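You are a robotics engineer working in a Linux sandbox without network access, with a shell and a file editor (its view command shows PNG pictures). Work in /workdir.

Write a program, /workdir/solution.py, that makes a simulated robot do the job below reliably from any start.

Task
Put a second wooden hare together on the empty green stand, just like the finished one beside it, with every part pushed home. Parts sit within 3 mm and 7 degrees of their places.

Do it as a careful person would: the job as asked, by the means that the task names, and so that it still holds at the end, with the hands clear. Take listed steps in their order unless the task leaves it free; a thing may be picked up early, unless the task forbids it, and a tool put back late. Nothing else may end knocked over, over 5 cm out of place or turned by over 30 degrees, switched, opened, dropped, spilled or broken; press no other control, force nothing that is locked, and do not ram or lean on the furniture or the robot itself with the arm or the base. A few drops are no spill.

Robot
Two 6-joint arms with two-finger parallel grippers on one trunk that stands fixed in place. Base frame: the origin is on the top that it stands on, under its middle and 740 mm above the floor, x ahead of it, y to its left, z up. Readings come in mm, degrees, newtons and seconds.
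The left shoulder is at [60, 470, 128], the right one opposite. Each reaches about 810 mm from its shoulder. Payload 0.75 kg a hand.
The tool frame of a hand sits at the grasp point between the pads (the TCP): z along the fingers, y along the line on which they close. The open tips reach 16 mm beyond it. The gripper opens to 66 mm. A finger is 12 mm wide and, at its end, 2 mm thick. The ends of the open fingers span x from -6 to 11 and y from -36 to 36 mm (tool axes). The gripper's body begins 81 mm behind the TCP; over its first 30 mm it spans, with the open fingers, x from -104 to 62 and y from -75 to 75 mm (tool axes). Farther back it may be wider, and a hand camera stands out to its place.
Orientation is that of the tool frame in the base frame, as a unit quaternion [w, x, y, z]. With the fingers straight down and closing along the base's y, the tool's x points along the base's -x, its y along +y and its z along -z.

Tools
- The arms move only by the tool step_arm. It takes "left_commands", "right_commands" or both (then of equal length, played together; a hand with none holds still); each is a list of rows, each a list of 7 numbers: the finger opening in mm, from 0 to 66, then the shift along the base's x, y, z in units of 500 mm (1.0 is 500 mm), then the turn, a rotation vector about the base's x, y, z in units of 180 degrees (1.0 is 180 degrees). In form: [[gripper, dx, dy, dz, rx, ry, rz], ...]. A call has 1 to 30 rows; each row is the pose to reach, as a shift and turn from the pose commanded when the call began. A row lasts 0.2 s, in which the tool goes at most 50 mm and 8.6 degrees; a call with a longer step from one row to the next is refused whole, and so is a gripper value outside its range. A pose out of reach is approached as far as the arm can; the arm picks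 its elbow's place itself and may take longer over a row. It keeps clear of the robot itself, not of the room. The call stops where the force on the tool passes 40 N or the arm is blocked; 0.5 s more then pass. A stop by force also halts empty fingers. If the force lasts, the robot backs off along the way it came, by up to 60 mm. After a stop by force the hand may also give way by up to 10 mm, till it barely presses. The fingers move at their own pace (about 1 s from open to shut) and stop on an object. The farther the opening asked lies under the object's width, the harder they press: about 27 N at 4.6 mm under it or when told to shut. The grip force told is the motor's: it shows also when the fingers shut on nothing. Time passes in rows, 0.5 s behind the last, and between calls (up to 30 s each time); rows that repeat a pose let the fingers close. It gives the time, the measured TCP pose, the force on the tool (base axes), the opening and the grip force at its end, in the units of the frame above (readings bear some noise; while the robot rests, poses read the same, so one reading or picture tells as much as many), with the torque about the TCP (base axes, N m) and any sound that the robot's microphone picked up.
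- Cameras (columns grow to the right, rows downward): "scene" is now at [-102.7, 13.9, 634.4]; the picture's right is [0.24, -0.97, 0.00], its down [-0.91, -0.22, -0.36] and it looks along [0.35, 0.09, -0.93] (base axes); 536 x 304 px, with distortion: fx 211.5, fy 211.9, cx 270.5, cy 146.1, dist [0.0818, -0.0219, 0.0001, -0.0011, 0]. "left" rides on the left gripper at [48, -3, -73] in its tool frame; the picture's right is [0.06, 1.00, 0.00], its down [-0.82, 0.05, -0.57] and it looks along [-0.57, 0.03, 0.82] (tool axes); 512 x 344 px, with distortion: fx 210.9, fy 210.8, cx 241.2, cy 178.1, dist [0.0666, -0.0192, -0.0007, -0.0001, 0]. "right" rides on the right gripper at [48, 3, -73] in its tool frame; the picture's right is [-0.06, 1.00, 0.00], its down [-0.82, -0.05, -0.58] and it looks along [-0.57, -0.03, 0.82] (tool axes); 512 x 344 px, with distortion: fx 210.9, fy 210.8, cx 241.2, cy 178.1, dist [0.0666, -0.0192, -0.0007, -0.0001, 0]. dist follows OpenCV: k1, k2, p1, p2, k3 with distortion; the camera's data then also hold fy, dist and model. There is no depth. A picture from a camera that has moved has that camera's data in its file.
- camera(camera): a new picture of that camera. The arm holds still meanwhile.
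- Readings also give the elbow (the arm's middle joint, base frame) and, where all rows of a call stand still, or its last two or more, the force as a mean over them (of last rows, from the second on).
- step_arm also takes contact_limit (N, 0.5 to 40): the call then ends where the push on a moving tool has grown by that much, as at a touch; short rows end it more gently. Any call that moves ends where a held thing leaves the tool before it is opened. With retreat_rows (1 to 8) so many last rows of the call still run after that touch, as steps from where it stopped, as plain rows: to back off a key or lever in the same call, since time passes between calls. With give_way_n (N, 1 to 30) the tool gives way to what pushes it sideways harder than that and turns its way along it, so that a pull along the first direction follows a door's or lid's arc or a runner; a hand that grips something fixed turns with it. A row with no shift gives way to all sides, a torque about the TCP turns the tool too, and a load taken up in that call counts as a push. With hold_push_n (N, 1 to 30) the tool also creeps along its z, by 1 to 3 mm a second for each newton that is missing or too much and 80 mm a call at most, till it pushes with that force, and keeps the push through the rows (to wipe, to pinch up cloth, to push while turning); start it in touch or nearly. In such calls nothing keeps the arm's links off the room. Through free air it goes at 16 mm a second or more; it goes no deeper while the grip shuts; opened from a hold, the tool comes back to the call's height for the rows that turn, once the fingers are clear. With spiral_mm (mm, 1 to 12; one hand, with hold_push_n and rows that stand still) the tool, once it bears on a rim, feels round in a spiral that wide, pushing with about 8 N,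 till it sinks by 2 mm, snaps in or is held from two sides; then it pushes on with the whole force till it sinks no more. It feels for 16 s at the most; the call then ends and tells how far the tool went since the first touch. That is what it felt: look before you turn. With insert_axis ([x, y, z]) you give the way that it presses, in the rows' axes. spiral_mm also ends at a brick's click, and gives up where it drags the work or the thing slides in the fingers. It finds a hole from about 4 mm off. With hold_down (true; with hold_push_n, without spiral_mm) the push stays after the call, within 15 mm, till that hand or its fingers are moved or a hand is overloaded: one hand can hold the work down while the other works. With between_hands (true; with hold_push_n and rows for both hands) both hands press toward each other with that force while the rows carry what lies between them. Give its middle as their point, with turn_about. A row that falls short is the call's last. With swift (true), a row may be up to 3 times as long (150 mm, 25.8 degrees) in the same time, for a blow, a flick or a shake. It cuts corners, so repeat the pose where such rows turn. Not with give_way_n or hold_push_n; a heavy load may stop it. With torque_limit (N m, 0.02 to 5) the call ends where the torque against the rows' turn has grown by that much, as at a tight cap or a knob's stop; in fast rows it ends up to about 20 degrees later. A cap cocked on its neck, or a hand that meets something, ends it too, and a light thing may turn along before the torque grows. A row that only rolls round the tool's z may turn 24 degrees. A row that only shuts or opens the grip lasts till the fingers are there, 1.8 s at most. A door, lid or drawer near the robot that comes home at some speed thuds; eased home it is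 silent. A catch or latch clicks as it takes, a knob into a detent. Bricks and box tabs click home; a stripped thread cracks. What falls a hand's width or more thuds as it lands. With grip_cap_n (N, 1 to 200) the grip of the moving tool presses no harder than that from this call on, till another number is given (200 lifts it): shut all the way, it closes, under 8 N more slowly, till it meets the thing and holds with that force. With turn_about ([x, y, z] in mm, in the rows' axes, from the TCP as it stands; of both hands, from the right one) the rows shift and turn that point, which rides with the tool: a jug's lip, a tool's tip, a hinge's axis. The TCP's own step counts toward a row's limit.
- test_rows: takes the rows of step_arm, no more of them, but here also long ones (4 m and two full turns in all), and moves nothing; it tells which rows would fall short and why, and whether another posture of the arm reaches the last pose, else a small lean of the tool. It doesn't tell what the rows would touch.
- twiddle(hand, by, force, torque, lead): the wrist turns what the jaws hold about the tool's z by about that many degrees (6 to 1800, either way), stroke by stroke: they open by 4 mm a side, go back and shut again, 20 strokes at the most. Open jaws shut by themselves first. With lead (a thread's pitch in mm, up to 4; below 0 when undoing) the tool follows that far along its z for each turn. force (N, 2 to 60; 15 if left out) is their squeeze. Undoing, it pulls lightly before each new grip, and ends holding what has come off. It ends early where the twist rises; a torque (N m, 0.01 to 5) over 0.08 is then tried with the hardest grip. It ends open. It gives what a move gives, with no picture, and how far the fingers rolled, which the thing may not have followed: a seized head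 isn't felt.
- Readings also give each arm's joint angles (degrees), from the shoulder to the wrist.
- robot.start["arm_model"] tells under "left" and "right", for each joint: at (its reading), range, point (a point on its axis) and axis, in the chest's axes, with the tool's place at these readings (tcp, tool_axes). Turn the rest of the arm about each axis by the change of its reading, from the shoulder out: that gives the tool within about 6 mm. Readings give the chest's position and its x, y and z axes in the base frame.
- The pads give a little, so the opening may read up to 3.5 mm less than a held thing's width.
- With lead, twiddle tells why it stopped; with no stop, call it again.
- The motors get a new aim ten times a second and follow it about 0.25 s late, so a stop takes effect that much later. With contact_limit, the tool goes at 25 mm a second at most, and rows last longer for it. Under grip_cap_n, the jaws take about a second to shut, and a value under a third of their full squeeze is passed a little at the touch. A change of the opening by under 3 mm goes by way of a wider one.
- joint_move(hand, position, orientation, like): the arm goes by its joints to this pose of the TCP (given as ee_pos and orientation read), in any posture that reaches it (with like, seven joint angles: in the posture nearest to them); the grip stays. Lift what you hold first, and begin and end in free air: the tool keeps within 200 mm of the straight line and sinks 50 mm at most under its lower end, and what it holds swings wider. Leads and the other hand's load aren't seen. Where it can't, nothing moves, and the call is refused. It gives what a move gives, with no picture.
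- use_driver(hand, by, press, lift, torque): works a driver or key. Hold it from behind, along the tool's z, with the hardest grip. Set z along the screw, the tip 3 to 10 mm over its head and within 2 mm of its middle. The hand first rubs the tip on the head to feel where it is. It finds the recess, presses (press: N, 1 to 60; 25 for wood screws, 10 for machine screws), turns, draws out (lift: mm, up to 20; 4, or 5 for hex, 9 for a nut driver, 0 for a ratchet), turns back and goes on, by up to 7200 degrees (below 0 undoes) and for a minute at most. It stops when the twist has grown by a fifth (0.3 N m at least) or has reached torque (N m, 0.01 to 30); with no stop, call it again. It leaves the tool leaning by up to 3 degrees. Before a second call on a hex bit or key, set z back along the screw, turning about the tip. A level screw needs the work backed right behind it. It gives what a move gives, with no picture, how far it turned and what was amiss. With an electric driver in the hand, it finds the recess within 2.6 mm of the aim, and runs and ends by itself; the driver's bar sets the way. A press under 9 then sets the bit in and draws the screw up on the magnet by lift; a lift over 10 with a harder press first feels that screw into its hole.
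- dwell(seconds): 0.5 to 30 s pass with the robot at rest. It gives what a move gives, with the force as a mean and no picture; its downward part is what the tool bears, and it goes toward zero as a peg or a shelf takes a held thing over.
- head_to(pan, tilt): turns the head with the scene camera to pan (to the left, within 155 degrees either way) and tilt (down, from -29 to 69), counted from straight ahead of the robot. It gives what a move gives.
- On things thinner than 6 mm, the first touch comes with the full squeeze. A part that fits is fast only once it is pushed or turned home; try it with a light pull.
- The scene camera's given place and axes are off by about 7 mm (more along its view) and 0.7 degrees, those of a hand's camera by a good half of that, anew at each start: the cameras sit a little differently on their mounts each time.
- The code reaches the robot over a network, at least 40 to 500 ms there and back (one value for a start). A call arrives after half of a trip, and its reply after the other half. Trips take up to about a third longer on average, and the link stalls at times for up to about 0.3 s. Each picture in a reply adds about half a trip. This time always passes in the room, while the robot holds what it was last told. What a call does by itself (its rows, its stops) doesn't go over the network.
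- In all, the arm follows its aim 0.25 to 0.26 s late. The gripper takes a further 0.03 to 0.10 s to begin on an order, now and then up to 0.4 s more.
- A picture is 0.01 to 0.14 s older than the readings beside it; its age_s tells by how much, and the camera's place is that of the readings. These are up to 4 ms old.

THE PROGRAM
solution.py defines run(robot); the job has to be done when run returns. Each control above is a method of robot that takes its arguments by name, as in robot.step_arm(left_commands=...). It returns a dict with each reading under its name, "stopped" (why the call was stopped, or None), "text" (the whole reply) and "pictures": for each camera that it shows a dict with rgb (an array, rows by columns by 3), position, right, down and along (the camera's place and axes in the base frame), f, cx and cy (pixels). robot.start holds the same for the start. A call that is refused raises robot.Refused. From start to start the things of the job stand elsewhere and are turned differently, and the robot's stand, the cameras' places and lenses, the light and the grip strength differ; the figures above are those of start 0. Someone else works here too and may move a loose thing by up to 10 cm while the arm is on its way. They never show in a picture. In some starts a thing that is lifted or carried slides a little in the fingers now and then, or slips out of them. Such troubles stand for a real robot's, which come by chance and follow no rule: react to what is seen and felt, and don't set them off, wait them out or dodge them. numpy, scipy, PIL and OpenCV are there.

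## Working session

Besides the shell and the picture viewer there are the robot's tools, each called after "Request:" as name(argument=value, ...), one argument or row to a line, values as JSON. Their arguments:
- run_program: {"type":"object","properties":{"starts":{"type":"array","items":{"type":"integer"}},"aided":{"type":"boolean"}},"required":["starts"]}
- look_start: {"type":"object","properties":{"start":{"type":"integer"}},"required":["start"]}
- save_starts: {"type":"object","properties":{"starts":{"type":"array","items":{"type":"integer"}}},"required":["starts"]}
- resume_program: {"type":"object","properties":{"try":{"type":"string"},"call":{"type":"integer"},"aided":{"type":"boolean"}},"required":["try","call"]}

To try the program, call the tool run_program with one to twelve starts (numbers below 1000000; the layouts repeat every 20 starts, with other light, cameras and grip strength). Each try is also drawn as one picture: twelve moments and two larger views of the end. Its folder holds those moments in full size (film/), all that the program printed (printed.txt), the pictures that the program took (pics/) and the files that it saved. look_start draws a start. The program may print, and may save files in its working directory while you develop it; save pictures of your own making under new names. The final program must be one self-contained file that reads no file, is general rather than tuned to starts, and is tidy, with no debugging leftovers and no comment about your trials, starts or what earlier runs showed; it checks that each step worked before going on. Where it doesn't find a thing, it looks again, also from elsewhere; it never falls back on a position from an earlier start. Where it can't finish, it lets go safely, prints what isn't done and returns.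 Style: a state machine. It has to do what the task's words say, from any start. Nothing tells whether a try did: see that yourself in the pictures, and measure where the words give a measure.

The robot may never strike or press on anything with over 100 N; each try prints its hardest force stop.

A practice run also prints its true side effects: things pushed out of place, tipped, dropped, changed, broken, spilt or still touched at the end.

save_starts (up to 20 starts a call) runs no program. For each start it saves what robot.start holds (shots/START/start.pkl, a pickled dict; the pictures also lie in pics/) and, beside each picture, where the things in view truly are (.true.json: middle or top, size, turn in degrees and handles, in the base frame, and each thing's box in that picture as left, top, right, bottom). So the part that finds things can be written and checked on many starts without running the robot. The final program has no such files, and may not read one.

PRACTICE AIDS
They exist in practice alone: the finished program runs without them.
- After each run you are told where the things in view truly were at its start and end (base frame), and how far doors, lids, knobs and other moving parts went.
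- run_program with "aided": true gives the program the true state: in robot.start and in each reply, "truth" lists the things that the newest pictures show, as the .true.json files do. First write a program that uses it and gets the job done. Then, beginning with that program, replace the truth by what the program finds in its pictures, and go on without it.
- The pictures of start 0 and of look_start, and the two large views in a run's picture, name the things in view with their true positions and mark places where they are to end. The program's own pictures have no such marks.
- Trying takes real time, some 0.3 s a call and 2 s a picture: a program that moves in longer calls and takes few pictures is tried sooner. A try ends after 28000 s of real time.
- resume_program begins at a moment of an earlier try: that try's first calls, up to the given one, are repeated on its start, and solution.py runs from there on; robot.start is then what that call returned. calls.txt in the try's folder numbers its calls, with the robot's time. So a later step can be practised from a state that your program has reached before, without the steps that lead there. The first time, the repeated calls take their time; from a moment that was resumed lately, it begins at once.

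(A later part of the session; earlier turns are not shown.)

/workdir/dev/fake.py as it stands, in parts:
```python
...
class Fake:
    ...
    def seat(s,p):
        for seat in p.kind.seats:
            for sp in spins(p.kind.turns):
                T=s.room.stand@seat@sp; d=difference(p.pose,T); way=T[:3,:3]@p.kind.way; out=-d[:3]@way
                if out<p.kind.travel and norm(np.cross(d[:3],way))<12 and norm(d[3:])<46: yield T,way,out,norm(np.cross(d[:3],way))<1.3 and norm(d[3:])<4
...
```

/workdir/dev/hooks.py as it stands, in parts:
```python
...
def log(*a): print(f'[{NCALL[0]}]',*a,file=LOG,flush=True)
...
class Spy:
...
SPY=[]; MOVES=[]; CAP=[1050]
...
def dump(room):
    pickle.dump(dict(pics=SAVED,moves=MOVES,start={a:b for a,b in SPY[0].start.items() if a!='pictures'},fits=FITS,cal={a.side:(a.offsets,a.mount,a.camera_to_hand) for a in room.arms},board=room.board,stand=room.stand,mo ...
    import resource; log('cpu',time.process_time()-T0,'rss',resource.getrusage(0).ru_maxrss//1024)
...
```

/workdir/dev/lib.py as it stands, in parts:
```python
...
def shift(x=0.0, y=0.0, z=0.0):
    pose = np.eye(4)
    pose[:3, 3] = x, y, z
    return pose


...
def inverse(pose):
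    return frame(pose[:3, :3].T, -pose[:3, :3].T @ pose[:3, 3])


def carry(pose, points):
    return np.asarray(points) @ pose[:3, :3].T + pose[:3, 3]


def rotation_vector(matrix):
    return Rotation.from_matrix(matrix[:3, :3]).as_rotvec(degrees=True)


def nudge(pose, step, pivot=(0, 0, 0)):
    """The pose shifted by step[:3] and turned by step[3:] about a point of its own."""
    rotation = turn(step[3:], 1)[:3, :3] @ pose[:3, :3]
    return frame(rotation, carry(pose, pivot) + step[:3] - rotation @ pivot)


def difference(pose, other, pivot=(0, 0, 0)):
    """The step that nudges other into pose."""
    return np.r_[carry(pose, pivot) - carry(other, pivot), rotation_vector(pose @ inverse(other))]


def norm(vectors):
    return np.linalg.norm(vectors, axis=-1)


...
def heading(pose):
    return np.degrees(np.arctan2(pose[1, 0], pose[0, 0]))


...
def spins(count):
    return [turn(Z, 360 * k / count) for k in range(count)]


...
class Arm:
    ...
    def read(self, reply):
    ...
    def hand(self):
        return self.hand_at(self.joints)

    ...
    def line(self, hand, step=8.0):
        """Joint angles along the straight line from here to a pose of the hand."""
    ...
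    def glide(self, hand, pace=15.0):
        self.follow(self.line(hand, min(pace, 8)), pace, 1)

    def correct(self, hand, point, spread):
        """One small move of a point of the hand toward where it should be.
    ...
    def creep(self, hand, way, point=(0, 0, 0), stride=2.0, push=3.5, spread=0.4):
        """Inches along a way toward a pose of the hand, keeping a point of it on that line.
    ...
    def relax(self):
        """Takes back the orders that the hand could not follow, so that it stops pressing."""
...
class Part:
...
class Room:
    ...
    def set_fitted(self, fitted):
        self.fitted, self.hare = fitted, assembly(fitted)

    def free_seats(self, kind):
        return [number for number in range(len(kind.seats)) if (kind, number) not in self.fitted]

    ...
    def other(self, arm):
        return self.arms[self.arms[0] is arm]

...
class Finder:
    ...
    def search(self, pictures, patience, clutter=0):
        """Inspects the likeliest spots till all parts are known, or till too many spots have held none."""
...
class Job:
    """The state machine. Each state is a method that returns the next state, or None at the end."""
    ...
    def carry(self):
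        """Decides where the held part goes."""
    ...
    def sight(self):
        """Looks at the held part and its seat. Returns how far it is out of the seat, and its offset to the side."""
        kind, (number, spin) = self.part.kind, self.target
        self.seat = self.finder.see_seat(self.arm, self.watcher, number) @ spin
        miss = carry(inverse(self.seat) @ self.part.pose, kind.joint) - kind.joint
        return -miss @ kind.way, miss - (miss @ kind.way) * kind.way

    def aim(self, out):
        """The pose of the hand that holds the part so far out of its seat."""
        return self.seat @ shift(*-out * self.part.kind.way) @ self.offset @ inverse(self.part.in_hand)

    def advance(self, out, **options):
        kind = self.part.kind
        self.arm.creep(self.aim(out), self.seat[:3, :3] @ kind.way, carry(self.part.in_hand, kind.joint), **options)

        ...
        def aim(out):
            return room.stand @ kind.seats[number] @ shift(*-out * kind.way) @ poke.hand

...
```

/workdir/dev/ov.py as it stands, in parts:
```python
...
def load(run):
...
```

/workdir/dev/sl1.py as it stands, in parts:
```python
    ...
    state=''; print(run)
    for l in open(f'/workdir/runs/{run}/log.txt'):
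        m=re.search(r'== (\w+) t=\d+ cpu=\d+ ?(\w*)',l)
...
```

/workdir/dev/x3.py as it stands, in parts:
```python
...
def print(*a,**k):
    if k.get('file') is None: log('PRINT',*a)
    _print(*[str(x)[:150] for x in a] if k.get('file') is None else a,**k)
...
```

```bash
cd /workdir/dev; export OMP_NUM_THREADS=1; cat mv.py; grep -m1 "  stand" ../runs/020_start38/log.txt | cut -c1-400; python mv.py 020_start38 463 540 | cut -c1-200
```

```text
"""python mv.py RUN from to : commands and readings"""
from lib import *
import pickle,sys,glob
np.set_printoptions(suppress=True,linewidth=220,precision=2)
D=pickle.load(open(f'/workdir/runs/{sys.argv[1]}/dump.pkl','rb')); a,b=map(int,sys.argv[2:4]); last={}
for n,k,r in D['moves']:
    side='left' if 'left_commands' in k else 'right'; rows=np.array(k[side+'_commands']); p=np.array(r[side+'_ee_pos']); q=np.delete(r[side+'_joint angles'],2)
    if a<=n<=b: print(n,side[0],len(rows),f'g{rows[-1,0]:.0f}','cmd',rows[-1,1:4]*500,rows[-1,4:]*180,'moved',p-last.get(side,(p,q))[0],'dq',q-last.get(side,(p,q))[1],'F',np.array(r[side+'_force']),f"w{r[side+'_gripper_width']:.1f}",'z',p[2],r['stopped'] or '')
    last[side]=p,q
[96]   stand [244.7  69.7   0. ] h-0.1 t0.0 board [250.   70.2   0. ] h-0.1 t0.0 model [245.2 332.4   0. ] h-0.1 t0.0 [array([ 0.25, -0.09,  0.05, -0.66, -1.59, -0.93]), array([ 0.2 ,  0.07, -0.01, -0.87, -1.1 ,  2.95])] loose [array([0.89, 1.29]), array([0.91, 1.29])]
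465 r 1 g0 cmd [-0.86  0.71 -1.81] [0.25 0.73 0.21] moved [-0.6  0.8 -5.3] dq [-0.2 -0.1  1.   0.6 -1.2 -0.4] F [3.1 9.7 1.1] w28.8 z 137.9 
466 r 1 g0 cmd [-0.57  1.04 -1.94] [ 0.38  0.23 -0.47] moved [-0.3 -0.3 -2.1] dq [-0.1  0.   0.4  0.5 -0.3  0.2] F [1.2 6.  0.3] w28.8 z 135.8 
467 r 1 g0 cmd [-0.17  1.28 -1.02] [0.34 0.04 0.11] moved [-0.2  2.3 -0.3] dq [ 0.  -0.1  0.2  0.2 -0.8  0.1] F [2.  9.7 1. ] w28.8 z 135.5 
468 r 1 g0 cmd [ 0.03 -1.05 -0.84] [-0.3  -0.    0.41] moved [ 0.4 -0.4 -1.1] dq [-0.1  0.   0.3  0.  -0.1 -0.1] F [2.  9.1 0.8] w28.8 z 134.4 
471 r 1 g0 cmd [ 0.25 -2.06 -0.89] [-0.42  0.02  0.4 ] moved [ 0.2 -1.4  0.4] dq [ 0.  -0.1  0.   0.1  0.2 -0.7] F [2.3 8.2 0.8] w28.8 z 134.8 
472 r 1 g0 cmd [-0.13  0.41 -0.91] [ 0.18  0.08 -0.34] moved [ 0.  -0.1  0.1] dq [-0.1  0.   0.1  0.   0.   0.2] F [0.3 5.2 0.6] w28.8 z 134.9 
473 r 1 g0 cmd [-0.14  0.55 -1.  ] [ 0.05 -0.    0.45] moved [ 0.1 -0.3 -0.7] dq [ 0.  -0.1  0.2  0.  -0.1  0. ] F [1.3 8.4 1.1] w28.8 z 134.2 
476 r 1 g0 cmd [-0.08 -0.27 -1.99] [ 0.04  0.11 -0.66] moved [ 0.2 -0.3 -1.1] dq [ 0.   0.   0.3  0.  -0.2  0.3] F [1.9 7.8 1.7] w28.8 z 133.1 
477 r 1 g0 cmd [ 0.12  1.1  -1.98] [ 0.3  -0.03  0.  ] moved [ 0.3  0.5 -2.1] dq [ 0.  -0.3  0.9  0.  -1.1  0. ] F [2.6 8.5 3. ] w28.8 z 131.0 
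478 r 1 g0 cmd [-0.22  0.47 -1.97] [ 0.14  0.08 -0.09] moved [0.1 0.2 0. ] dq [ 0.  -0.1  0.1  0.  -0.1  0.4] F [2.  7.2 4.4] w28.8 z 131.0 
479 r 1 g0 cmd [-0.02  0.06 -2.  ] [-0.    0.01 -0.  ] moved [-0.1  0.5  0.1] dq [ 0.   0.   0.1  0.  -0.2  0. ] F [1.7 5.3 4.2] w28.8 z 131.1 
482 r 1 g0 cmd [0.1  0.   4.68] [0. 0. 0.] moved [-0.2 -1.4  0. ] dq [ 0.  -0.1  0.   0.   0.3  0. ] F [-0.4 -2.8 -1.8] w28.8 z 131.1 
483 r 3 g0 cmd [0.61 2.03 2.89] [-1.15  0.25  0.27] moved [ 0.1  1.9 11.8] dq [-0.1  0.9 -3.7  0.3  3.  -0.7] F [-1.9 -8.4 -2. ] w28.8 z 142.9 
484 r 2 g0 cmd [-1.38  0.1  -3.12] [-0.68 -0.59 -0.48] moved [ 2.1 -1.1 -2.9] dq [ 0.   0.5 -0.4 -0.7  0.5  0.4] F [-1.9 -7.1 -1.9] w28.8 z 140.0 
487 r 1 g0 cmd [-3.64 -0.16 -2.02] [-0.32  1.05  0.65] moved [-3.4  0.5 -0.3] dq [ 0.1  0.  -0.1  0.7  0.3 -0.2] F [-0.6 -4.4  0.1] w28.8 z 139.7 
488 r 1 g0 cmd [ 0.02  0.07 -1.95] [-0.19  0.05 -0.  ] moved [-0.2 -0.8 -1.6] dq [ 0.   0.2  0.   0.   0.2 -0.1] F [-1.1 -4.9 -0.4] w28.8 z 138.1 
489 r 1 g0 cmd [ 2.52  1.23 -1.71] [-0.13 -0.62 -0.04] moved [ 0.2  0.5 -3.2] dq [ 0.1  0.4 -0.1  0.   0.  -0.3] F [-1.9 -7.6 -1.5] w28.8 z 134.9 
492 r 1 g0 cmd [ 1.15 -0.55 -0.82] [-0.13 -0.26 -0.67] moved [ 2.1 -0.3 -0.1] dq [ 0.   0.1 -0.1 -0.7  0.   0.5] F [-0.2 -2.7 -0.6] w28.8 z 134.8 
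493 r 1 g0 cmd [-1.22  1.27 -0.78] [ 0.03 -0.01  0.15] moved [-0.5  0.3 -0.1] dq [0.  0.  0.  0.  0.  0.1] F [-1.  -4.9 -1. ] w28.8 z 134.7 
494 r 1 g0 cmd [-0.72  0.97 -0.68] [ 0.02 -0.01  0.09] moved [-1.9  1.5 -1.6] dq [ 0.3  0.3 -0.2  0.   0.   0.2] F [-0.6 -7.  -0.5] w28.8 z 133.1 
497 r 1 g0 cmd [ 1.3  -2.09  0.66] [-0.54 -0.37 -0.31] moved [ 2.  -0.3  0.4] dq [ 0.   0.1 -0.1 -0.6  0.   0. ] F [-0.1 -2.4  0.1] w28.8 z 133.5 
498 r 1 g0 cmd [-0.84 -0.52 -0.08] [-0.16  0.06 -0.18] moved [-0.7 -0.6  0. ] dq [ 0.1  0.5 -1.1 -0.3  1.2  0.3] F [-1.6 -8.3 -1.8] w28.8 z 133.5 
499 r 1 g0 cmd [-0.18  0.23  0.31] [-0.04 -0.03  0.42] moved [-1.   1.2  0.1] dq [ 0.   0.   0.   0.3 -0.2 -0.2] F [0.4 2.5 1.3] w28.8 z 133.6 
502 r 1 g0 cmd [ 0.81 -2.06  0.07] [-0.61 -0.24 -0.01] moved [ 0.3 -1.5 -0.3] dq [ 0.   0.1  0.  -0.1  0.3  0. ] F [0.4 0.8 0.8] w28.8 z 133.3 
503 r 1 g0 cmd [0.23 0.62 0.95] [ 0.13 -0.08  0.23] moved [ 0.  -0.4 -1.1] dq [ 0.   0.   0.2 -0.1  0.  -0.4] F [-1.  -2.3 -0.1] w28.8 z 132.2 
504 r 1 g0 cmd [ 0.27  1.17 -1.82] [ 0.1   0.03 -0.57] moved [0.2 0.4 0. ] dq [ 0.   0.   0.   0.  -0.1  0.4] F [0.5 1.5 1.6] w28.8 z 132.2 
505 r 1 g0 cmd [ 0.01  0.04 -1.95] [-0.19  0.05 -0.03] moved [ 0.4  0.3 -0.8] dq [ 0.   0.2 -0.2 -0.1  0.1  0. ] F [-2.1 -8.5 -1.4] w28.8 z 131.4 
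506 r 1 g0 cmd [ 0.01  0.04 -1.95] [-0.19  0.05 -0.03] moved [ 0.   0.1 -0.1] dq [ 0.   0.  -0.1  0.   0.   0. ] F [-0.7 -6.3 -0.4] w28.8 z 131.3 
507 r 1 g0 cmd [ 0.01  0.04 -1.95] [-0.19  0.05 -0.03] moved [0.  0.1 0. ] dq [ 0.1  0.3 -0.4 -0.2  0.3  0. ] F [-1.7 -8.5 -0.4] w28.8 z 131.3 
510 r 1 g0 cmd [ 0.14 -0.01  7.28] [0. 0. 0.] moved [-0.1 -0.2  2.5] dq [ 0.   0.4 -1.2  0.   1.3 -0.2] F [-2.5 -9.  -1.5] w28.8 z 133.8 
511 r 3 g0 cmd [ 0.17 -0.34 13.97] [-0.06  0.    0.33] moved [ 0.1  0.7 13.4] dq [ 0.   0.7 -3.9  0.   3.  -0.6] F [-2.7 -8.7 -2.8] w28.8 z 147.2 
512 r 2 g0 cmd [ 1.86 -2.28  3.46] [3.36 0.83 0.94] moved [ 1.1 -0.9 -7.6] dq [-0.8 -3.   6.8  1.7 -6.  -0.5] F [ 1.5 10.3  1.7] w28.8 z 139.6 
515 r 1 g0 cmd [ 0.23 -0.44 -1.99] [ 0.07  0.14 -1.05] moved [ 0.5 -0.5 -1.8] dq [ 0.  -0.2  0.7  0.1 -0.5  0.3] F [2.5 9.9 1. ] w28.8 z 137.8 
516 r 1 g0 cmd [-0.27  1.21 -1.95] [ 0.39  0.13 -0.38] moved [ 0.1  0.3 -0.7] dq [ 0.   0.   0.2  0.  -0.3  0.9] F [2.5 9.6 1.9] w28.8 z 137.1 
517 r 1 g0 cmd [-0.    0.06 -1.99] [-0.02  0.01 -0.01] moved [ 0.1  0.4 -0.3] dq [ 0.  -0.1  0.1  0.  -0.2  0. ] F [1.9 8.7 0.7] w28.8 z 136.8 
518 r 1 g0 cmd [-0.    0.06 -1.83] [-0.02  0.01 -0.01] moved [ 0.1  0.6 -0.3] dq [ 0.   0.   0.1  0.  -0.2  0.1] F [1.7 7.1 1.9] w28.8 z 136.5 
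519 r 1 g0 cmd [-0.    0.05 -1.55] [-0.02  0.01 -0.01] moved [0.1 0.4 0. ] dq [ 0.   0.   0.   0.  -0.1  0. ] F [1.8 7.3 0.9] w28.8 z 136.5 
520 r 1 g0 cmd [-0.    0.05 -1.56] [-0.02  0.01 -0.01] moved [-0.2 -0.7 -4.2] dq [ 0.   0.   0.9  0.  -0.7  0.1] F [1.7 8.2 1.8] w28.8 z 132.3 
523 r 1 g0 cmd [-0.17 -1.66  1.42] [-0.05  0.01 -0.02] moved [-0.3 -1.4 -0.4] dq [ 0.  -0.3  0.6  0.  -0.2  0. ] F [ 2.  10.2  2.7] w28.8 z 131.9 
524 r 1 g0 cmd [-0.    0.96  1.64] [ 0.44 -0.05  0.05] moved [ 0.1  0.3 -0.2] dq [-0.1 -0.1  0.1  0.1 -0.2  0. ] F [2.5 8.6 1.7] w28.8 z 131.7 
525 r 1 g0 cmd [-0.1   0.68  1.85] [ 0.39 -0.02  0.04] moved [-0.1  0.   0.1] dq [0.  0.  0.  0.1 0.  0. ] F [-0.2  2.2 -2.4] w28.8 z 131.8 
528 r 1 g0 cmd [-0.18 -0.7   1.45] [-0.03 -0.07  0.45] moved [ 0.1 -0.4  1.2] dq [ 0.  -0.1  0.   0.   0.2 -0.1] F [ 0.8  2.3 -0.9] w28.8 z 133.0 
529 r 1 g0 cmd [-0.08  1.1   0.78] [ 0.34 -0.03  0.26] moved [-0.6  1.2  1.5] dq [ 0.  -0.2  0.   0.3 -0.3 -0.4] F [1.5 5.3 0.9] w28.8 z 134.5 
530 r 1 g0 cmd [ 0.56 -0.18  0.  ] [ 0.09  0.05 -0.48] moved [ 0.2 -0.1  0.3] dq [ 0.   0.   0.   0.  -0.1  0.1] F [ 0.7  3.4 -0.7] w28.8 z 134.8 
533 r 1 g0 cmd [ 0.43 -1.66 -1.63] [-0.27  0.13 -0.42] moved [ 0.8 -1.1 -0.6] dq [-0.2 -0.4  0.8  0.  -0.5  0. ] F [3.1 9.5 1.4] w28.8 z 134.2 
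534 r 1 g0 cmd [-0.43  0.75  0.  ] [ 0.25  0.14 -0.13] moved [0.1 0.1 0.2] dq [ 0.  -0.1  0.1  0.  -0.1  0.4] F [ 0.4  2.9 -1. ] w28.8 z 134.4 
535 r 1 g0 cmd [-0.53  0.62 -1.95] [0.06 0.1  0.5 ] moved [0.  1.  0.3] dq [ 0.   0.   0.   0.1 -0.3  0.2] F [1.7 7.2 0.5] w28.8 z 134.7 
536 r 1 g0 cmd [-0.01  0.06 -1.99] [-0.02  0.    0.06] moved [0.2 0.6 0.4] dq [ 0.   0.   0.   0.  -0.2  0. ] F [1.7 6.  1.2] w28.8 z 135.1 
537 r 1 g0 cmd [-0.01  0.06 -1.99] [-0.02  0.    0.06] moved [ 0.   0.3 -2. ] dq [ 0.   0.   0.4  0.  -0.4  0. ] F [1.2 8.4 0.2] w28.8 z 133.1 
538 r 1 g0 cmd [-0.01  0.06 -1.99] [-0.02  0.    0.06] moved [ 0.   0.1 -1.2] dq [ 0.  -0.3  0.7  0.  -0.8 -0.2] F [1.7 7.4 3.9] w28.8 z 131.9 
539 r 1 g0 cmd [-0.02  0.06 -1.99] [-0.01  0.    0.06] moved [0.2 0.5 0. ] dq [ 0.   0.   0.1  0.  -0.3 -0.1] F [2.6 7.2 5.6] w28.8 z 131.9 
```

```bash
cd /workdir/dev; export OMP_NUM_THREADS=1; cat > post.py <<'E'
from ov import *
import re
rows=[]
for f in sorted(glob.glob('/workdir/runs/0[12]*/dump.pkl')):
    run=f.split('/')[3]
    if run<sys.argv[1]: continue
    D=pickle.load(open(f,'rb')); cur=None
    for l in open(f[:-8]+'log.txt'):
        m=re.match(r'\[(\d+)\] == (\w+) t=\S+ cpu=\S+ ?(\w*)',l)
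        if not m: continue
        if m[2]=='approach': cur=None
        if m[2]=='enter':
            if cur is None:
                c,k,r=[x for x in D['moves'] if x[0]>int(m[1])][0]; side='left' if 'left_commands' in k else 'right'
                cur=[run[4:],m[3],side[0],np.delete(r[side+'_joint angles'],2).round(),0,int(m[1]),0]; rows.append(cur)
            cur[4]+=1
        if m[2]=='push_home': cur[6]=int(m[1])-cur[5]
for r in sorted(rows,key=lambda r:r[3][2]): print(r[0],r[1],r[2],r[3][1:5].astype(int),'tries',r[4],'calls',r[6])
E
python post.py 019 | awk '{printf "%s%s",$0,(NR%2?" | ":"\n")}' | sed 's/  */ /g'
```

```text
start39 feet r [51 42 -2 90] tries 1 calls 12 | start38 feet r [48 46 1 87] tries 1 calls 16
start38 collar r [ 40 48 -13 86] tries 7 calls 0 | start36 egg r [50 49 26 68] tries 1 calls 21
start38 collar r [ 39 49 -11 85] tries 8 calls 0 | start34 arm r [ 46 50 -3 102] tries 2 calls 31
start39 head r [ 41 50 -35 88] tries 1 calls 13 | start32 feet r [45 50 -4 85] tries 2 calls 48
start38 collar r [ 39 50 -11 84] tries 8 calls 0 | start36 egg r [48 51 27 67] tries 8 calls 0
start39 body r [ 42 53 -20 83] tries 1 calls 15 | start29 head r [35 54 2 90] tries 5 calls 75
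start34 ear l [31 54 1 84] tries 1 calls 15 | start26 ear l [30 55 0 94] tries 1 calls 12
start26 collar r [35 56 0 93] tries 1 calls 16 | start25 collar r [34 58 3 90] tries 1 calls 22
start28 head r [34 58 9 92] tries 1 calls 17 | start36 feet r [ 44 59 -31 76] tries 1 calls 11
start25 head r [ 31 62 -12 86] tries 1 calls 19 | start26 head r [ 31 62 -16 87] tries 1 calls 9
start30 collar r [31 63 -3 86] tries 2 calls 29 | start29 feet r [37 65 4 77] tries 2 calls 22
start28 collar r [30 65 -2 84] tries 2 calls 30 | start30 head r [ 30 65 -17 84] tries 1 calls 8
start29 ear l [22 66 -2 89] tries 2 calls 36 | start25 ear l [23 66 2 93] tries 1 calls 10
start35 egg l [ 44 68 30 106] tries 5 calls 77 | start28 ear l [20 69 2 89] tries 1 calls 14
start29 egg l [ 38 71 -23 91] tries 1 calls 10 | start25 feet r [34 71 3 76] tries 1 calls 14
start30 feet r [34 71 -3 76] tries 1 calls 11 | start30 ear l [19 71 3 89] tries 1 calls 12
start29 body l [30 72 10 82] tries 2 calls 27 | start28 feet r [34 72 -3 73] tries 3 calls 65
start30 body r [ 31 72 -18 76] tries 1 calls 16 | start29 collar l [25 74 -3 79] tries 5 calls 85
start28 body r [ 30 75 -19 73] tries 1 calls 13 | start29 ear l [17 76 5 71] tries 1 calls 11
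start23 egg l [36 76 23 91] tries 8 calls 0 | start36 ear l [15 77 5 89] tries 1 calls 13
start21 ear l [15 79 -2 86] tries 1 calls 23 | start36 head l [22 79 32 90] tries 1 calls 25
start26 feet l [28 80 1 70] tries 1 calls 20 | start28 ear l [14 80 5 71] tries 1 calls 10
start21 head l [19 81 10 83] tries 2 calls 43 | start26 body l [ 25 81 -17 70] tries 1 calls 17
start26 ear l [14 81 5 70] tries 1 calls 12 | start34 head r [19 82 12 84] tries 1 calls 12
start26 egg l [31 83 30 77] tries 1 calls 23 | start30 ear l [11 84 7 68] tries 2 calls 41
start36 collar l [17 84 4 79] tries 1 calls 24 | start39 ear l [10 85 4 82] tries 1 calls 9
start23 feet l [25 85 -1 68] tries 1 calls 11 | start34 collar r [16 86 -1 76] tries 1 calls 13
start21 collar l [16 86 -1 76] tries 3 calls 68 | start34 feet r [24 87 -1 69] tries 1 calls 13
start21 feet l [25 87 11 75] tries 1 calls 22 | start23 egg r [ 28 87 -15 39] tries 1 calls 25
start36 ear l [ 9 87 9 70] tries 1 calls 21 | start34 body r [20 88 0 70] tries 1 calls 15
start21 body l [21 88 12 75] tries 1 calls 13 | start36 body l [21 88 18 77] tries 1 calls 22
start36 arm r [26 88 29 48] tries 1 calls 20 | start21 arm r [24 90 28 44] tries 1 calls 9
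start25 ear l [ 8 90 7 69] tries 1 calls 12 | start39 collar l [12 91 4 73] tries 2 calls 20
start21 ear l [ 7 91 0 66] tries 1 calls 23 | start25 egg l [24 93 32 72] tries 1 calls 25
start39 ear l [ 3 95 7 64] tries 1 calls 10 | start36 egg l [ 23 95 -25 76] tries 1 calls 24
start38 body l [ 17 95 -14 66] tries 1 calls 16 | start28 egg r [33 96 76 50] tries 1 calls 0
start30 egg l [23 96 36 69] tries 6 calls 159 | start38 arm r [19 98 23 39] tries 1 calls 20
start32 egg l [ 21 100 30 74] tries 3 calls 61 | start34 egg l [ 21 101 30 43] tries 1 calls 14
start28 egg l [ 29 103 66 73] tries 1 calls 22 | start39 arm r [ 17 104 8 29] tries 2 calls 29
start34 ear r [ -1 105 11 47] tries 1 calls 8 | start39 egg l [ 16 108 38 62] tries 5 calls 78
start26 arm r [ 12 109 26 37] tries 1 calls 13 | start29 arm r [ 12 110 27 31] tries 2 calls 30
start21 egg l [ 14 112 35 53] tries 1 calls 20 | start25 arm r [ 10 112 23 30] tries 2 calls 41
start30 arm r [ 11 112 17 31] tries 2 calls 47 | start23 egg l [ 10 116 35 32] tries 8 calls 0
start29 arm l [ 7 118 29 30] tries 2 calls 22 | start25 body l [ 8 120 66 35] tries 1 calls 23
start38 egg l [ 8 120 37 37] tries 1 calls 16 | start28 arm l [ 3 122 24 26] tries 1 calls 14
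start30 arm l [ 2 124 34 29] tries 1 calls 11 | start38 arm l [ 0 126 32 33] tries 1 calls 14
start34 arm r [ -2 127 22 29] tries 2 calls 28 | start21 arm l [ -2 128 19 27] tries 1 calls 24
start36 arm l [ -3 130 24 24] tries 1 calls 10 | start39 arm l [ -7 135 27 21] tries 1 calls 16
```

```bash
cd /workdir/dev; export OMP_NUM_THREADS=1; cat build.py; cat > rs.py <<'E'
"""python rs.py RUN:CALL ... -> state.py (to be built in before the experiment)"""
from ov import *
import re,base64,zlib
S={}
for arg in sys.argv[1:]:
    run,call=arg.split(':'); call=int(call); D=load(run); log=open(f'/workdir/runs/{run}/log.txt').read()
    start=dict(D['start']); start.pop('truth',None)
    r=[x for x in D['moves'] if x[0]<=call][-1][2]
    loose=[[float(v) for v in m.split(',')] for m in re.findall(r'array\(\[(.*?)\]\)',re.search(r' loose (\[array.*)',log)[1])]
    F=[f for f in D['fits'] if f['call']<=call and f['pose'] is not None]
    hare=[f for f in F if f['tag']=='hare'][-1]; held=[f for f in F if f['tag']=='held'][-1]; pic=D['pics'][held['pics'][-1]]
    nominal={s:D['pics'][i]['pose'] for i,s in enumerate(('left','right'))}
    S[round(r['time'])]=dict(start=start,reply=r,cal=D['cal'],loose=loose,tint={s:[d for d in D['pics'][5:] if d['side']==s][0]['tint'] for s in ('left','right')},nominal=nominal,
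        stand=hare['pose'],fitted=hare['name'] if isinstance(hare['name'],tuple) else (),board=D['board'],model=D['model'],kind=held['name'],in_hand=inverse(pic['hand'])@held['pose'],side=pic['side'],width=pic['opening'])
    print(arg,r['time'],hare['name'],held['name'],pic['side'])
open('state.py','w').write('import base64,zlib\nSTATES=pickle.loads(zlib.decompress(base64.b64decode('+repr(base64.b64encode(zlib.compress(pickle.dumps(S))))+')))\n'+'''
def restore(robot):
    t=robot.start.get('time') or robot.dwell(seconds=.5)['time']; S=STATES[min(STATES,key=lambda k:abs(k-t))]; spy=Spy(robot); SPY.append(spy)
    spy.start=dict(S['start']); spy.start['pictures']={s:dict(rgb=np.zeros((8,8,3),np.uint8),f=1,cx=1,cy=1,right=T[:3,0],down=T[:3,1],along=T[:3,2],position=T[:3,3]) for s,T in S['nominal'].items()}
    job=Job(spy); room=job.room; K={k.name:k for k in KINDS}
    for a,l in zip(room.arms,S['loose']):
        a.offsets,a.mount,a.camera_to_hand=S['cal'][a.side]; a.tint=S['tint'][a.side]; a.looseness[1:3]=l; a.read(S['reply'])
    room.stand,room.board,room.model=S['stand'],S['board'],S['model']; room.set_fitted([(K[k],n) for k,n in S['fitted']])
    arm=job.arm=room.arms[S['side']=='right']; job.watcher=room.other(arm); arm.grip=0
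    part=job.part=arm.load=Part(K[S['kind']],arm.hand@S['in_hand'],np.eye(6),False,S['in_hand'],S['width']); room.loose.append(part)
    job.target=min(((n,s) for n in room.free_seats(part.kind) for s in spins(part.kind.turns)),key=lambda t:norm(difference(room.stand@part.kind.seats[t[0]]@t[1],part.pose)))
    job.offset=np.eye(4); job.calibrated=True
    return job
''')
E
python rs.py 020_start23:170 020_start38:464
cat > x5.py <<'E'
def brief(job,tag):
    out,aside=job.sight(); kind=job.part.kind
    st=[t for t in SPY[0].truth or [] if t['name']=='hare stand']
    print(f'{tag} out {out:.1f} aside {aside[:2]} turn {rotation_vector(inverse(job.seat)@job.part.pose).round(1)} F {job.arm.force} st {job.room.stand[:2,3].round(1)} {heading(job.room.stand):.1f}')
    return out,aside
def run(robot):
    job=restore(robot); arm,kind=job.arm,job.part.kind
    try:
        brief(job,'start')
        for trial,(dx,dy) in enumerate([(1.6,0),(1.6,0),(0,-1.8),(0,-1.8),(-1.3,1.3),(-1.3,1.3),(1.5,1.5),(1.5,1.5)]):
            job.offset=shift(dx,dy); way,joint=job.seat[:3,:3]@kind.way,carry(job.part.in_hand,kind.joint)
            arm.glide(job.aim(kind.travel+7),8); job.sight(); job.advance(kind.travel+3)
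            for k in range(3):
                if norm(np.cross(difference(job.aim(0),arm.hand,joint)[:3],way))<.5: break
                arm.correct(job.aim(kind.travel+2),joint,np.r_[.25+np.abs(way),1.5-.8*np.abs(way)])
            job.advance(kind.travel-4,push=3); out,aside=brief(job,f'T{trial} landed'); job.offset=np.eye(4)
            if out>kind.travel-2.5:
                if trial%2==0:
                    t0=SPY[0].time; h0=arm.hand; r=arm.call([np.zeros(6)]*3,hold_push_n=8,spiral_mm=3,insert_axis=[float(v) for v in way]); arm.strain=np.zeros(3); arm.lag=np.zeros(6)
                    print('  spiral',round(r['time']-t0,1),r['stopped']); log(r['text']); print('  ',[l for l in r['text'].split('\n') if 'touch' in l or 'spiral' in l or 'sank' in l][:1])
                else:
                    h0=arm.hand; line=''
                    for k in range(8):
                        miss=difference(job.aim(0),arm.hand,joint); side=miss[:3]-(miss[:3]@way)*way
                        arm.correct(nudge(arm.hand,np.r_[side*1.2+way*(arm.force@way>-3),miss[3:]*np.abs(way)],joint),joint,np.r_[.25+.5*np.abs(way),3-2.3*np.abs(way)])
                        d=difference(arm.hand,job.aim(0),joint); line+=f' ({d[0]:.1f},{d[1]:.1f},{d[2]:.1f},F{arm.force[2]:.0f})'
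                        if -d[:3]@way<kind.travel-2: break
                    print('  servo',line[:140]); log(line)
                    job.advance(kind.travel-4,push=2)
                brief(job,'   after')
            arm.relax(); out,_=job.sight()
            arm.creep(shift(*-(kind.travel+7-out)*way)@arm.hand,-way,stride=4,push=9); arm.strain=np.zeros(3); job.sight()
    except Exception: log(traceback.format_exc()); print('EXC',traceback.format_exc()[-300:])
    finally:
        for d in SAVED: d['tint']=job.room.arms[d['side']=='right'].tint
        dump(job.room)
E
python build.py hooks.py state.py x5.py
```

```text
import glob,sys
src=''.join(open(f).read().rstrip()+'\n\n\n' for f in sorted(glob.glob('/workdir/src/[a-z]_*.py')))
open('/workdir/dev/lib.py','w').write(src.rstrip()+'\n')
if len(sys.argv)>1:
    extra=''.join(open('/workdir/dev/'+f).read()+'\n\n' for f in sys.argv[1:] if f!='final')
    open('/workdir/solution.py','w').write((src+extra).rstrip()+'\n')
020_start23:170 332.9 (('feet', 0),) egg left
020_start38:464 872.0 (('feet', 0), ('egg', 0), ('body', 0), ('arm', 0), ('arm', 1)) collar right
```

```bash
cd /workdir/runs; head -3 020_start23/calls.txt | cut -c1-150; grep -E "^ *(168|169|170|171)\b" 020_start23/calls.txt | cut -c1-150;  grep -E "^ *(463|464|465)\b" 020_start38/calls.txt | cut -c1-150
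```

```text
1 3.8 s step_arm
2 6.5 s step_arm
3 7.8 s head_to
168 332.9 s step_arm
169 333.0 s camera
170 333.2 s camera
171 334.9 s step_arm
463 872.5 s camera
464 873.1 s camera
465 874.7 s step_arm
```

Request:
resume_program(
  try="020_start23",
  call=170,
  aided=true,
)

```text
start 23: the program ran to its end; ended at 524 s after 195 calls; force stops 1, the hardest at 44 N; side effects: wh board is still touched; wh egg is still touched; picture: runs/021_start23/film.png
truly, at the start (base frame, mm): hare feet middle [294.0, 73.0, 10.0], turned 30.0 degrees; hare body middle [2.0, -199.0, 28.0], turned -60.0 degrees; hare arm middle [218.0, -342.0, 9.0], turned -5.0 degrees; hare arm middle [74.0, -116.0, 20.0], turned 22.0 degrees; bow collar middle [198.0, -102.0, 10.0], turned -7.0 degrees; hare head middle [305.0, -259.0, 20.0], turned 28.0 degrees; hare ear middle [150.0, 128.0, 39.0], turned 90.0 degrees; hare ear middle [150.0, 180.0, 39.0], turned 90.0 degrees; peg egg middle [327.0, -34.0, 22.0], turned 165.0 degrees; hare stand middle [190.0, 20.0, 27.0], turned 90.0 degrees; project board middle [195.0, 20.0, 10.0], turned 90.0 degrees; finished wooden hare middle [190.0, 282.0, 98.0], turned 90.0 degrees
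truly, at the end (base frame, mm): hare feet middle [214.0, 27.0, 26.0], turned 86.0 degrees; hare body middle [2.0, -199.0, 28.0], turned -60.0 degrees; hare arm middle [74.0, -116.0, 20.0], turned 22.0 degrees; hare head middle [306.0, -261.0, 20.0], turned 33.0 degrees; hare ear middle [163.0, 125.0, 39.0], turned 88.0 degrees; hare ear middle [164.0, 177.0, 39.0], turned 90.0 degrees; peg egg middle [222.0, 73.0, 59.0], turned -179.0 degrees; hare stand middle [208.0, 28.0, 26.0], turned 87.0 degrees; project board middle [205.0, 16.0, 9.0], turned 88.0 degrees; finished wooden hare middle [183.0, 280.0, 98.0], turned 89.0 degrees
 1.2 -0.1 -1. ] F [ 1.7 -4.6 -1.2] st [189.7  21.6] 0.9
T0 landed out 11.0 aside [ 3.36 -0.54] turn [-2.  -1.5 -0.6] F [-1.6  2.8  8. ] st [189.4  21.3] 1.0
  spiral 18.3 None
   ['the left tool went since the first touch: [1.2, -0.3, -3.4]']
   after out 11.7 aside [5.47 3.85] turn [16.2 -7.4 -3.1] F [-1.49 -0.5   9.21] st [190.9  24.7] 1.0
T1 landed out 10.9 aside [ 2.58 -0.49] turn [ 1.3 -0.5  0.3] F [-1.9  3.4 10.5] st [193.1  27.3] 2.5
  servo  (1.3,-0.3,11.4,F6) (1.1,-0.3,11.4,F6) (0.8,-0.1,11.3,F8) (-0.0,0.2,11.3,F7) (-3.4,1.6,7.2,F2)
   after out 4.7 aside [0.24 0.34] turn [-0.  -0.2 -0.3] F [-0.3  0.5  2.7] st [192.   26.8] 2.8
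T2 landed out 11.1 aside [ 2.57 -3.77] turn [1.7 0.2 0.1] F [-2.3  4.8  7.5] st [191.6  27.6] 3.2
  spiral 11.9 stopped in row 3 (left hand): it sank and bears again, or is held from two sides; the commanded pose is now the measured one
   ['the left tool went since the first touch: [-3.1, 4.4, -7.4]']
   after out 6.2 aside [ 0.07 -0.04] turn [13.  -2.6  2.9] F [-1.19 -0.11  8.76] st [191.3  32.9] 2.3
T3 landed out 11.2 aside [ 2.1 -3.4] turn [-0.8 -0.6  1.7] F [-0.4  1.3  6.9] st [193.1  33.3] 2.8
  servo  (-1.6,0.0,10.3,F2) (-1.1,0.5,9.0,F5) (-1.1,0.6,9.0,F5) (-0.8,0.2,9.3,F8) (1.0,-1.0,10.2,F8) (0.6,-0.9,10.6,F10) (-0.2,-0.7,11.2,F8) (-0.4,-
   after out 5.9 aside [-0.29 -0.69] turn [-0.6  0.1  2.1] F [-2.8  3.8  3.8] st [195.4  35. ] 0.6
T4 landed out 10.2 aside [ 0.09 -0.16] turn [-2.1 -0.7  0.9] F [-0.9  0.6  6.2] st [194.8  34.3] 0.9
  spiral 8.1 stopped in row 3 (left hand): it sank and bears again, or is held from two sides; the commanded pose is now the measured one
   ['the left tool went since the first touch: [-0.4, -3.2, -7.5]']
   after out 0.1 aside [0.25 0.93] turn [ 2.2 -1.8  1.5] F [-0.47  2.08  9.41] st [195.5  33.6] 1.1
T5 landed out 5.4 aside [-0.29 -0.27] turn [-1.   0.6 -0.6] F [-0.7  1.2  2.3] st [196.4  33.5] 0.1
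T6 landed out 11.2 aside [ 4.23 -1.58] turn [-0.7  0.1  1.7] F [-3.1  4.1  7.8] st [196.   33.2] -0.1
  spiral 17.6 None
   ['the left tool went since the first touch: [1.5, -1.3, -2.9]']
   after out 11.6 aside [5.13 1.12] turn [ 8.3 -5.2  5.1] F [-1.21 -0.24  9.42] st [198.3  32.6] -0.5
EXC ([before + step])
    ~~~~~~~~~~~^^^^^^^^^^^^^^^^^
  File "solution.py", line 941, in follow
    raise Blocked(stopped)
<run_path>.Blocked: stopped in row 1 (left hand): the force on the tool passed its limit at 44 N (the readings are from after the stop); the commanded pose is now the measured one
```

Request:
resume_program(
  try="020_start38",
  call=464,
  aided=true,
)

```text
start 38: the program ran to its end; ended at 1184 s after 235 calls; force stops 0; side effects: wh collar is still touched; picture: runs/022_start38/film.png
truly, at the start (base frame, mm): hare feet middle [102.0, -155.0, 5.0], turned 133.0 degrees; hare body middle [332.0, 263.0, 48.0], turned 1.0 degrees; hare arm middle [323.0, -202.0, 26.0], turned 61.0 degrees; hare arm middle [367.0, 161.0, 11.0], turned 29.0 degrees; bow collar middle [344.0, -142.0, 9.0], turned -119.0 degrees; hare head middle [369.0, -34.0, 17.0], turned 85.0 degrees; hare ear middle [200.0, 178.0, 39.0], turned 90.0 degrees; hare ear middle [200.0, 230.0, 39.0], turned 90.0 degrees; peg egg middle [422.0, 170.0, 13.0], turned 74.0 degrees; hare stand middle [240.0, 70.0, 27.0], turned 90.0 degrees; project board middle [245.0, 70.0, 10.0], turned 90.0 degrees; finished wooden hare middle [240.0, 332.0, 98.0], turned 90.0 degrees
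truly, at the end (base frame, mm): hare feet middle [243.0, 68.0, 27.0], turned 90.0 degrees; hare body middle [224.0, 68.0, 73.0], turned 90.0 degrees; hare arm middle [228.0, 46.0, 62.0], turned -89.0 degrees; hare arm middle [227.0, 90.0, 62.0], turned 90.0 degrees; bow collar middle [232.0, 70.0, 128.0], turned 88.0 degrees; hare head middle [369.0, -34.0, 17.0], turned 85.0 degrees; hare ear middle [200.0, 178.0, 39.0], turned 90.0 degrees; hare ear middle [200.0, 230.0, 39.0], turned 90.0 degrees; peg egg middle [257.0, 107.0, 33.0], turned 1.0 degrees; hare stand middle [237.0, 68.0, 27.0], turned 90.0 degrees; project board middle [245.0, 70.0, 10.0], turned 90.0 degrees; finished wooden hare middle [240.0, 332.0, 98.0], turned 90.0 degrees
start out 31.8 aside [ 1.11 -0.85] turn [ 0.2 -1.1  0.4] F [2.  7.2 1.2] st [245.   69.5] -0.4
T0 landed out 19.8 aside [1.5  3.69] turn [-1.1  0.9 -0.5] F [-2.4 -6.7  4.4] st [244.7  69.4] -0.1
  spiral 14.5 stopped in row 3 (right hand): it sank and bears again, or is held from two sides; the commanded pose is now the measured one
   ['the right tool went since the first touch: [2.0, 1.6, -12.0]']
   after out 7.3 aside [5.91 6.27] turn [-0.3 -0.6 -1.3] F [ 0.95 -0.16  9.92] st [243.7  69.4] -0.2
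T1 landed out 16.5 aside [2.63 2.01] turn [0.9 1.2 1.7] F [2.7 5.3 1.6] st [243.2  69.2] -0.1
T2 landed out 20.4 aside [0.6  1.47] turn [-2.4  9.   4.5] F [-0.4 -5.7  6.5] st [242.8  68.9] 0.0
  spiral 19.0 None
   ['the right tool went since the first touch: [-0.4, -3.2, -0.1]']
   after out 19.8 aside [ 1.98 -0.38] turn [-2.7  8.8  5.1] F [0.59 0.29 9.21] st [242.   68.5] -0.0
T3 landed out 16.8 aside [-0.24 -0.09] turn [ 0.2 -0.7 -0.6] F [ 0.6 -4.5  3.5] st [241.5  68.3] 0.3
T4 landed out 20.2 aside [-1.96  1.43] turn [0.6 2.5 2.7] F [-0.3  3.2  1.4] st [241.7  68.3] 0.2
  spiral 19.7 None
   ['the right tool went since the first touch: [0.3, -1.4, -0.4]']
   after out 20.1 aside [-1.82  2.01] turn [1.6 0.5 4. ] F [-0.29 -0.46  9.15] st [241.9  68.6] 0.4
T5 landed out 20.2 aside [-1.87  3.53] turn [ 0.7 -0.1 -0.3] F [ 0.1 -4.6  5.2] st [241.9  68.6] 0.3
  servo  (1.8,-1.9,20.7,F2) (2.2,-1.4,20.8,F4) (2.2,-1.3,20.8,F3) (2.4,-1.2,20.9,F4) (2.4,-1.2,20.9,F4) (2.4,-1.1,20.8,F4) (2.5,-1.1,20.8,F4) (2.5,-
   after out 20.1 aside [0.33 1.95] turn [-2.7 -4.8 -1.5] F [-1.  -1.1  4.5] st [241.7  68.2] 0.2
T6 landed out 20.1 aside [0.6  2.81] turn [ 0.5 -0.8 -0.2] F [-0.7 -2.8  3.7] st [242.1  68. ] 0.4
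  spiral 19.5 None
   ['the right tool went since the first touch: [0.5, -1.9, -0.3]']
   after out 19.9 aside [0.5 2.9] turn [-0.4  0.   1.7] F [-0.15 -0.1   9.31] st [242.2  68.5] 0.3
T7 landed out 20.1 aside [0.15 2.59] turn [1.1 0.6 2.7] F [-0.1  5.4  1.2] st [242.5  68.1] 0.4
  servo  (0.2,-1.4,20.8,F3) (-0.5,0.3,21.1,F2) (-0.1,0.1,21.3,F4) (0.0,-0.1,21.4,F4) (0.2,-1.8,18.8,F-1) (-0.1,-0.4,18.4,F-1) (-0.5,-0.0,18.0,F-1)
   after out 8.3 aside [2.15 0.37] turn [-0.2 -0.8 -0.4] F [ 0.6 -5.4  1.4] st [241.6  67.1] 0.0
```

```bash
cd /workdir/dev; export OMP_NUM_THREADS=1; grep -E "servo|^\[[0-9]+\]  \(|STOPPED" ../runs/021_start23/log.txt ../runs/022_start38/log.txt | cut -d: -f2- | grep -v PRINT | cut -c1-260; python mv.py 021_start23 170 200 | cut -c1-190
```

```text
[46]  (1.3,-0.3,11.4,F6) (1.1,-0.3,11.4,F6) (0.8,-0.1,11.3,F8) (-0.0,0.2,11.3,F7) (-3.4,1.6,7.2,F2)
[71]    STOPPED stopped in row 3 (left hand): it sank and bears again, or is held from two sides; the commanded pose is now the measured one
[100]  (-1.6,0.0,10.3,F2) (-1.1,0.5,9.0,F5) (-1.1,0.6,9.0,F5) (-0.8,0.2,9.3,F8) (1.0,-1.0,10.2,F8) (0.6,-0.9,10.6,F10) (-0.2,-0.7,11.2,F8) (-0.4,-0.7,11.3,F8)
[129]    STOPPED stopped in row 3 (left hand): it sank and bears again, or is held from two sides; the commanded pose is now the measured one
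[195]    STOPPED stopped in row 1 (left hand): the force on the tool passed its limit at 44 N (the readings are from after the stop); the commanded pose is now the measured one
[23]    STOPPED stopped in row 3 (right hand): it sank and bears again, or is held from two sides; the commanded pose is now the measured one
[156]  (1.8,-1.9,20.7,F2) (2.2,-1.4,20.8,F4) (2.2,-1.3,20.8,F3) (2.4,-1.2,20.9,F4) (2.4,-1.2,20.9,F4) (2.4,-1.1,20.8,F4) (2.5,-1.1,20.8,F4) (2.5,-1.0,20.8,F4)
[222]  (0.2,-1.4,20.8,F3) (-0.5,0.3,21.1,F2) (-0.1,0.1,21.3,F4) (0.0,-0.1,21.4,F4) (0.2,-1.8,18.8,F-1) (-0.1,-0.4,18.4,F-1) (-0.5,-0.0,18.0,F-1)
170 l 1 g0 cmd [-0.05 -0.23 -1.72] [ 0.54 -0.23  0.15] moved [-0.3 -0.2 -0.4] dq [ 0.1  0.   0.   0.  -0.2  0. ] F [ 0.9  0.3 -2.6] w23.7 z 48.9 
171 l 1 g0 cmd [-0.05 -0.23 -1.72] [ 0.54 -0.24  0.15] moved [-0.1  0.2 -3.3] dq [ 0.3 -0.1  0.  -0.2 -1.2  0. ] F [ 0.6 -0.7 -3.4] w23.7 z 45.6 
172 l 1 g0 cmd [ 1.17 -0.75 -0.68] [ 0.39 -0.1   0.32] moved [ 0.2 -0.5 -1.1] dq [ 0.3  0.   0.   0.2 -0.7  0.2] F [ 0.9 -0.7 -3.1] w23.7 z 44.5 
173 l 1 g0 cmd [ 0.87 -0.26 -0.1 ] [ 0.09 -0.16  0.11] moved [ 0.5 -0.4  0.5] dq [ 0.   0.  -0.1  0.   0.   0.1] F [ 0.5  0.3 -2.3] w23.7 z 45.0 
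174 l 1 g0 cmd [ 1.37  1.77 -7.09] [-1.44  1.28 -0.49] moved [ 1.8  0.1 -0.7] dq [-0.8  1.1  0.   1.   2.1 -1.8] F [-1.5  1.9  1.8] w23.7 z 44.3 
175 l 1 g0 cmd [-0.04  0.01 -2.03] [ 0.01  0.01 -0.02] moved [ 0.   0.4 -0.7] dq [-0.2  0.5 -0.1  0.2  0.8 -0.4] F [-2.4  2.3  4.9] w23.7 z 43.6 
176 l 1 g0 cmd [-0.04  0.01 -2.03] [ 0.01  0.01 -0.01] moved [ 0.8 -1.2 -0.1] dq [ 0.   0.2 -0.1  0.3  0.3 -0.2] F [-3.1  4.1  7.8] w23.7 z 43.5 
179 l 3 g0 cmd [0. 0. 0.] [0. 0. 0.] moved [ 1.  -1.3 -3.2] dq [-0.2  1.4 -0.1  1.7  1.4 -2.6] F [ 1.4 -2.9  8.6] w23.7 z 40.3 
182 l 1 g0 cmd [0.  0.  2.5] [0. 0. 0.] moved [-0.1  0.3  0. ] dq [ 0.  -0.2  0.1  0.1 -0.1  0.1] F [ 1.6 -3.2  5.8] w23.7 z 40.3 
183 l 1 g0 cmd [0.  0.  2.5] [0. 0. 0.] moved [-0.2  0.6  0.4] dq [ 0.1 -0.2  0.  -0.5 -0.5  0.5] F [ 2.1 -4.3  1.5] w23.7 z 40.7 
186 l 1 g0 cmd [ 0.51 -0.07  6.48] [-0.07 -0.37  0.01] moved [-1.9  2.6  0. ] dq [-0.1 -0.8  0.4 -1.3 -0.6  1.4] F [ 2.1 -2.  -3.2] w23.7 z 40.7 
187 l 1 g0 cmd [0.09 0.03 4.01] [-0.   -0.03  0.03] moved [-0.3  0.9  2.4] dq [ 0.  -0.7  0.  -1.  -0.6  1.1] F [ 1.7 -1.5 -3. ] w23.7 z 43.1 
188 l 1 g0 cmd [0.06 0.02 2.74] [-0.02 -0.02  0.03] moved [0.  0.2 2.2] dq [ 0.  -0.4  0.  -0.3 -0.1  0.5] F [ 1.4 -1.4 -3. ] w23.7 z 45.3 
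191 l 7 g0 cmd [-7.97  0.13 -6.43] [-10.78   2.7   27.94] moved [-0.4  0.8  0.1] dq [  6.7  -0.3   8.8  33.2   2.4 -16.1] F [ 0.8 -1.2 -0.6] w23.4 z 45.4 
194 l 3 g0 cmd [-0.78 12.75 -7.31] [ -0.79   5.67 -14.86] moved [-14.5   4.7   4. ] dq [ -7.9   3.8  -5.8 -27.9   9.1  16.3] F [-6.2 -5.2 16.5] w23.4 z 49.4 
195 l 1 g0 cmd [ 15.57  -7.72 -11.11] [-0.52 -2.54  0.02] moved [15.9 -5.2  2.4] dq [-1.6  1.5 -2.6 -0.9  1.3  1.8] F [-1.   3.1  6.2] w23.4 z 51.8 stopped in row 1 (left hand): the force on
```

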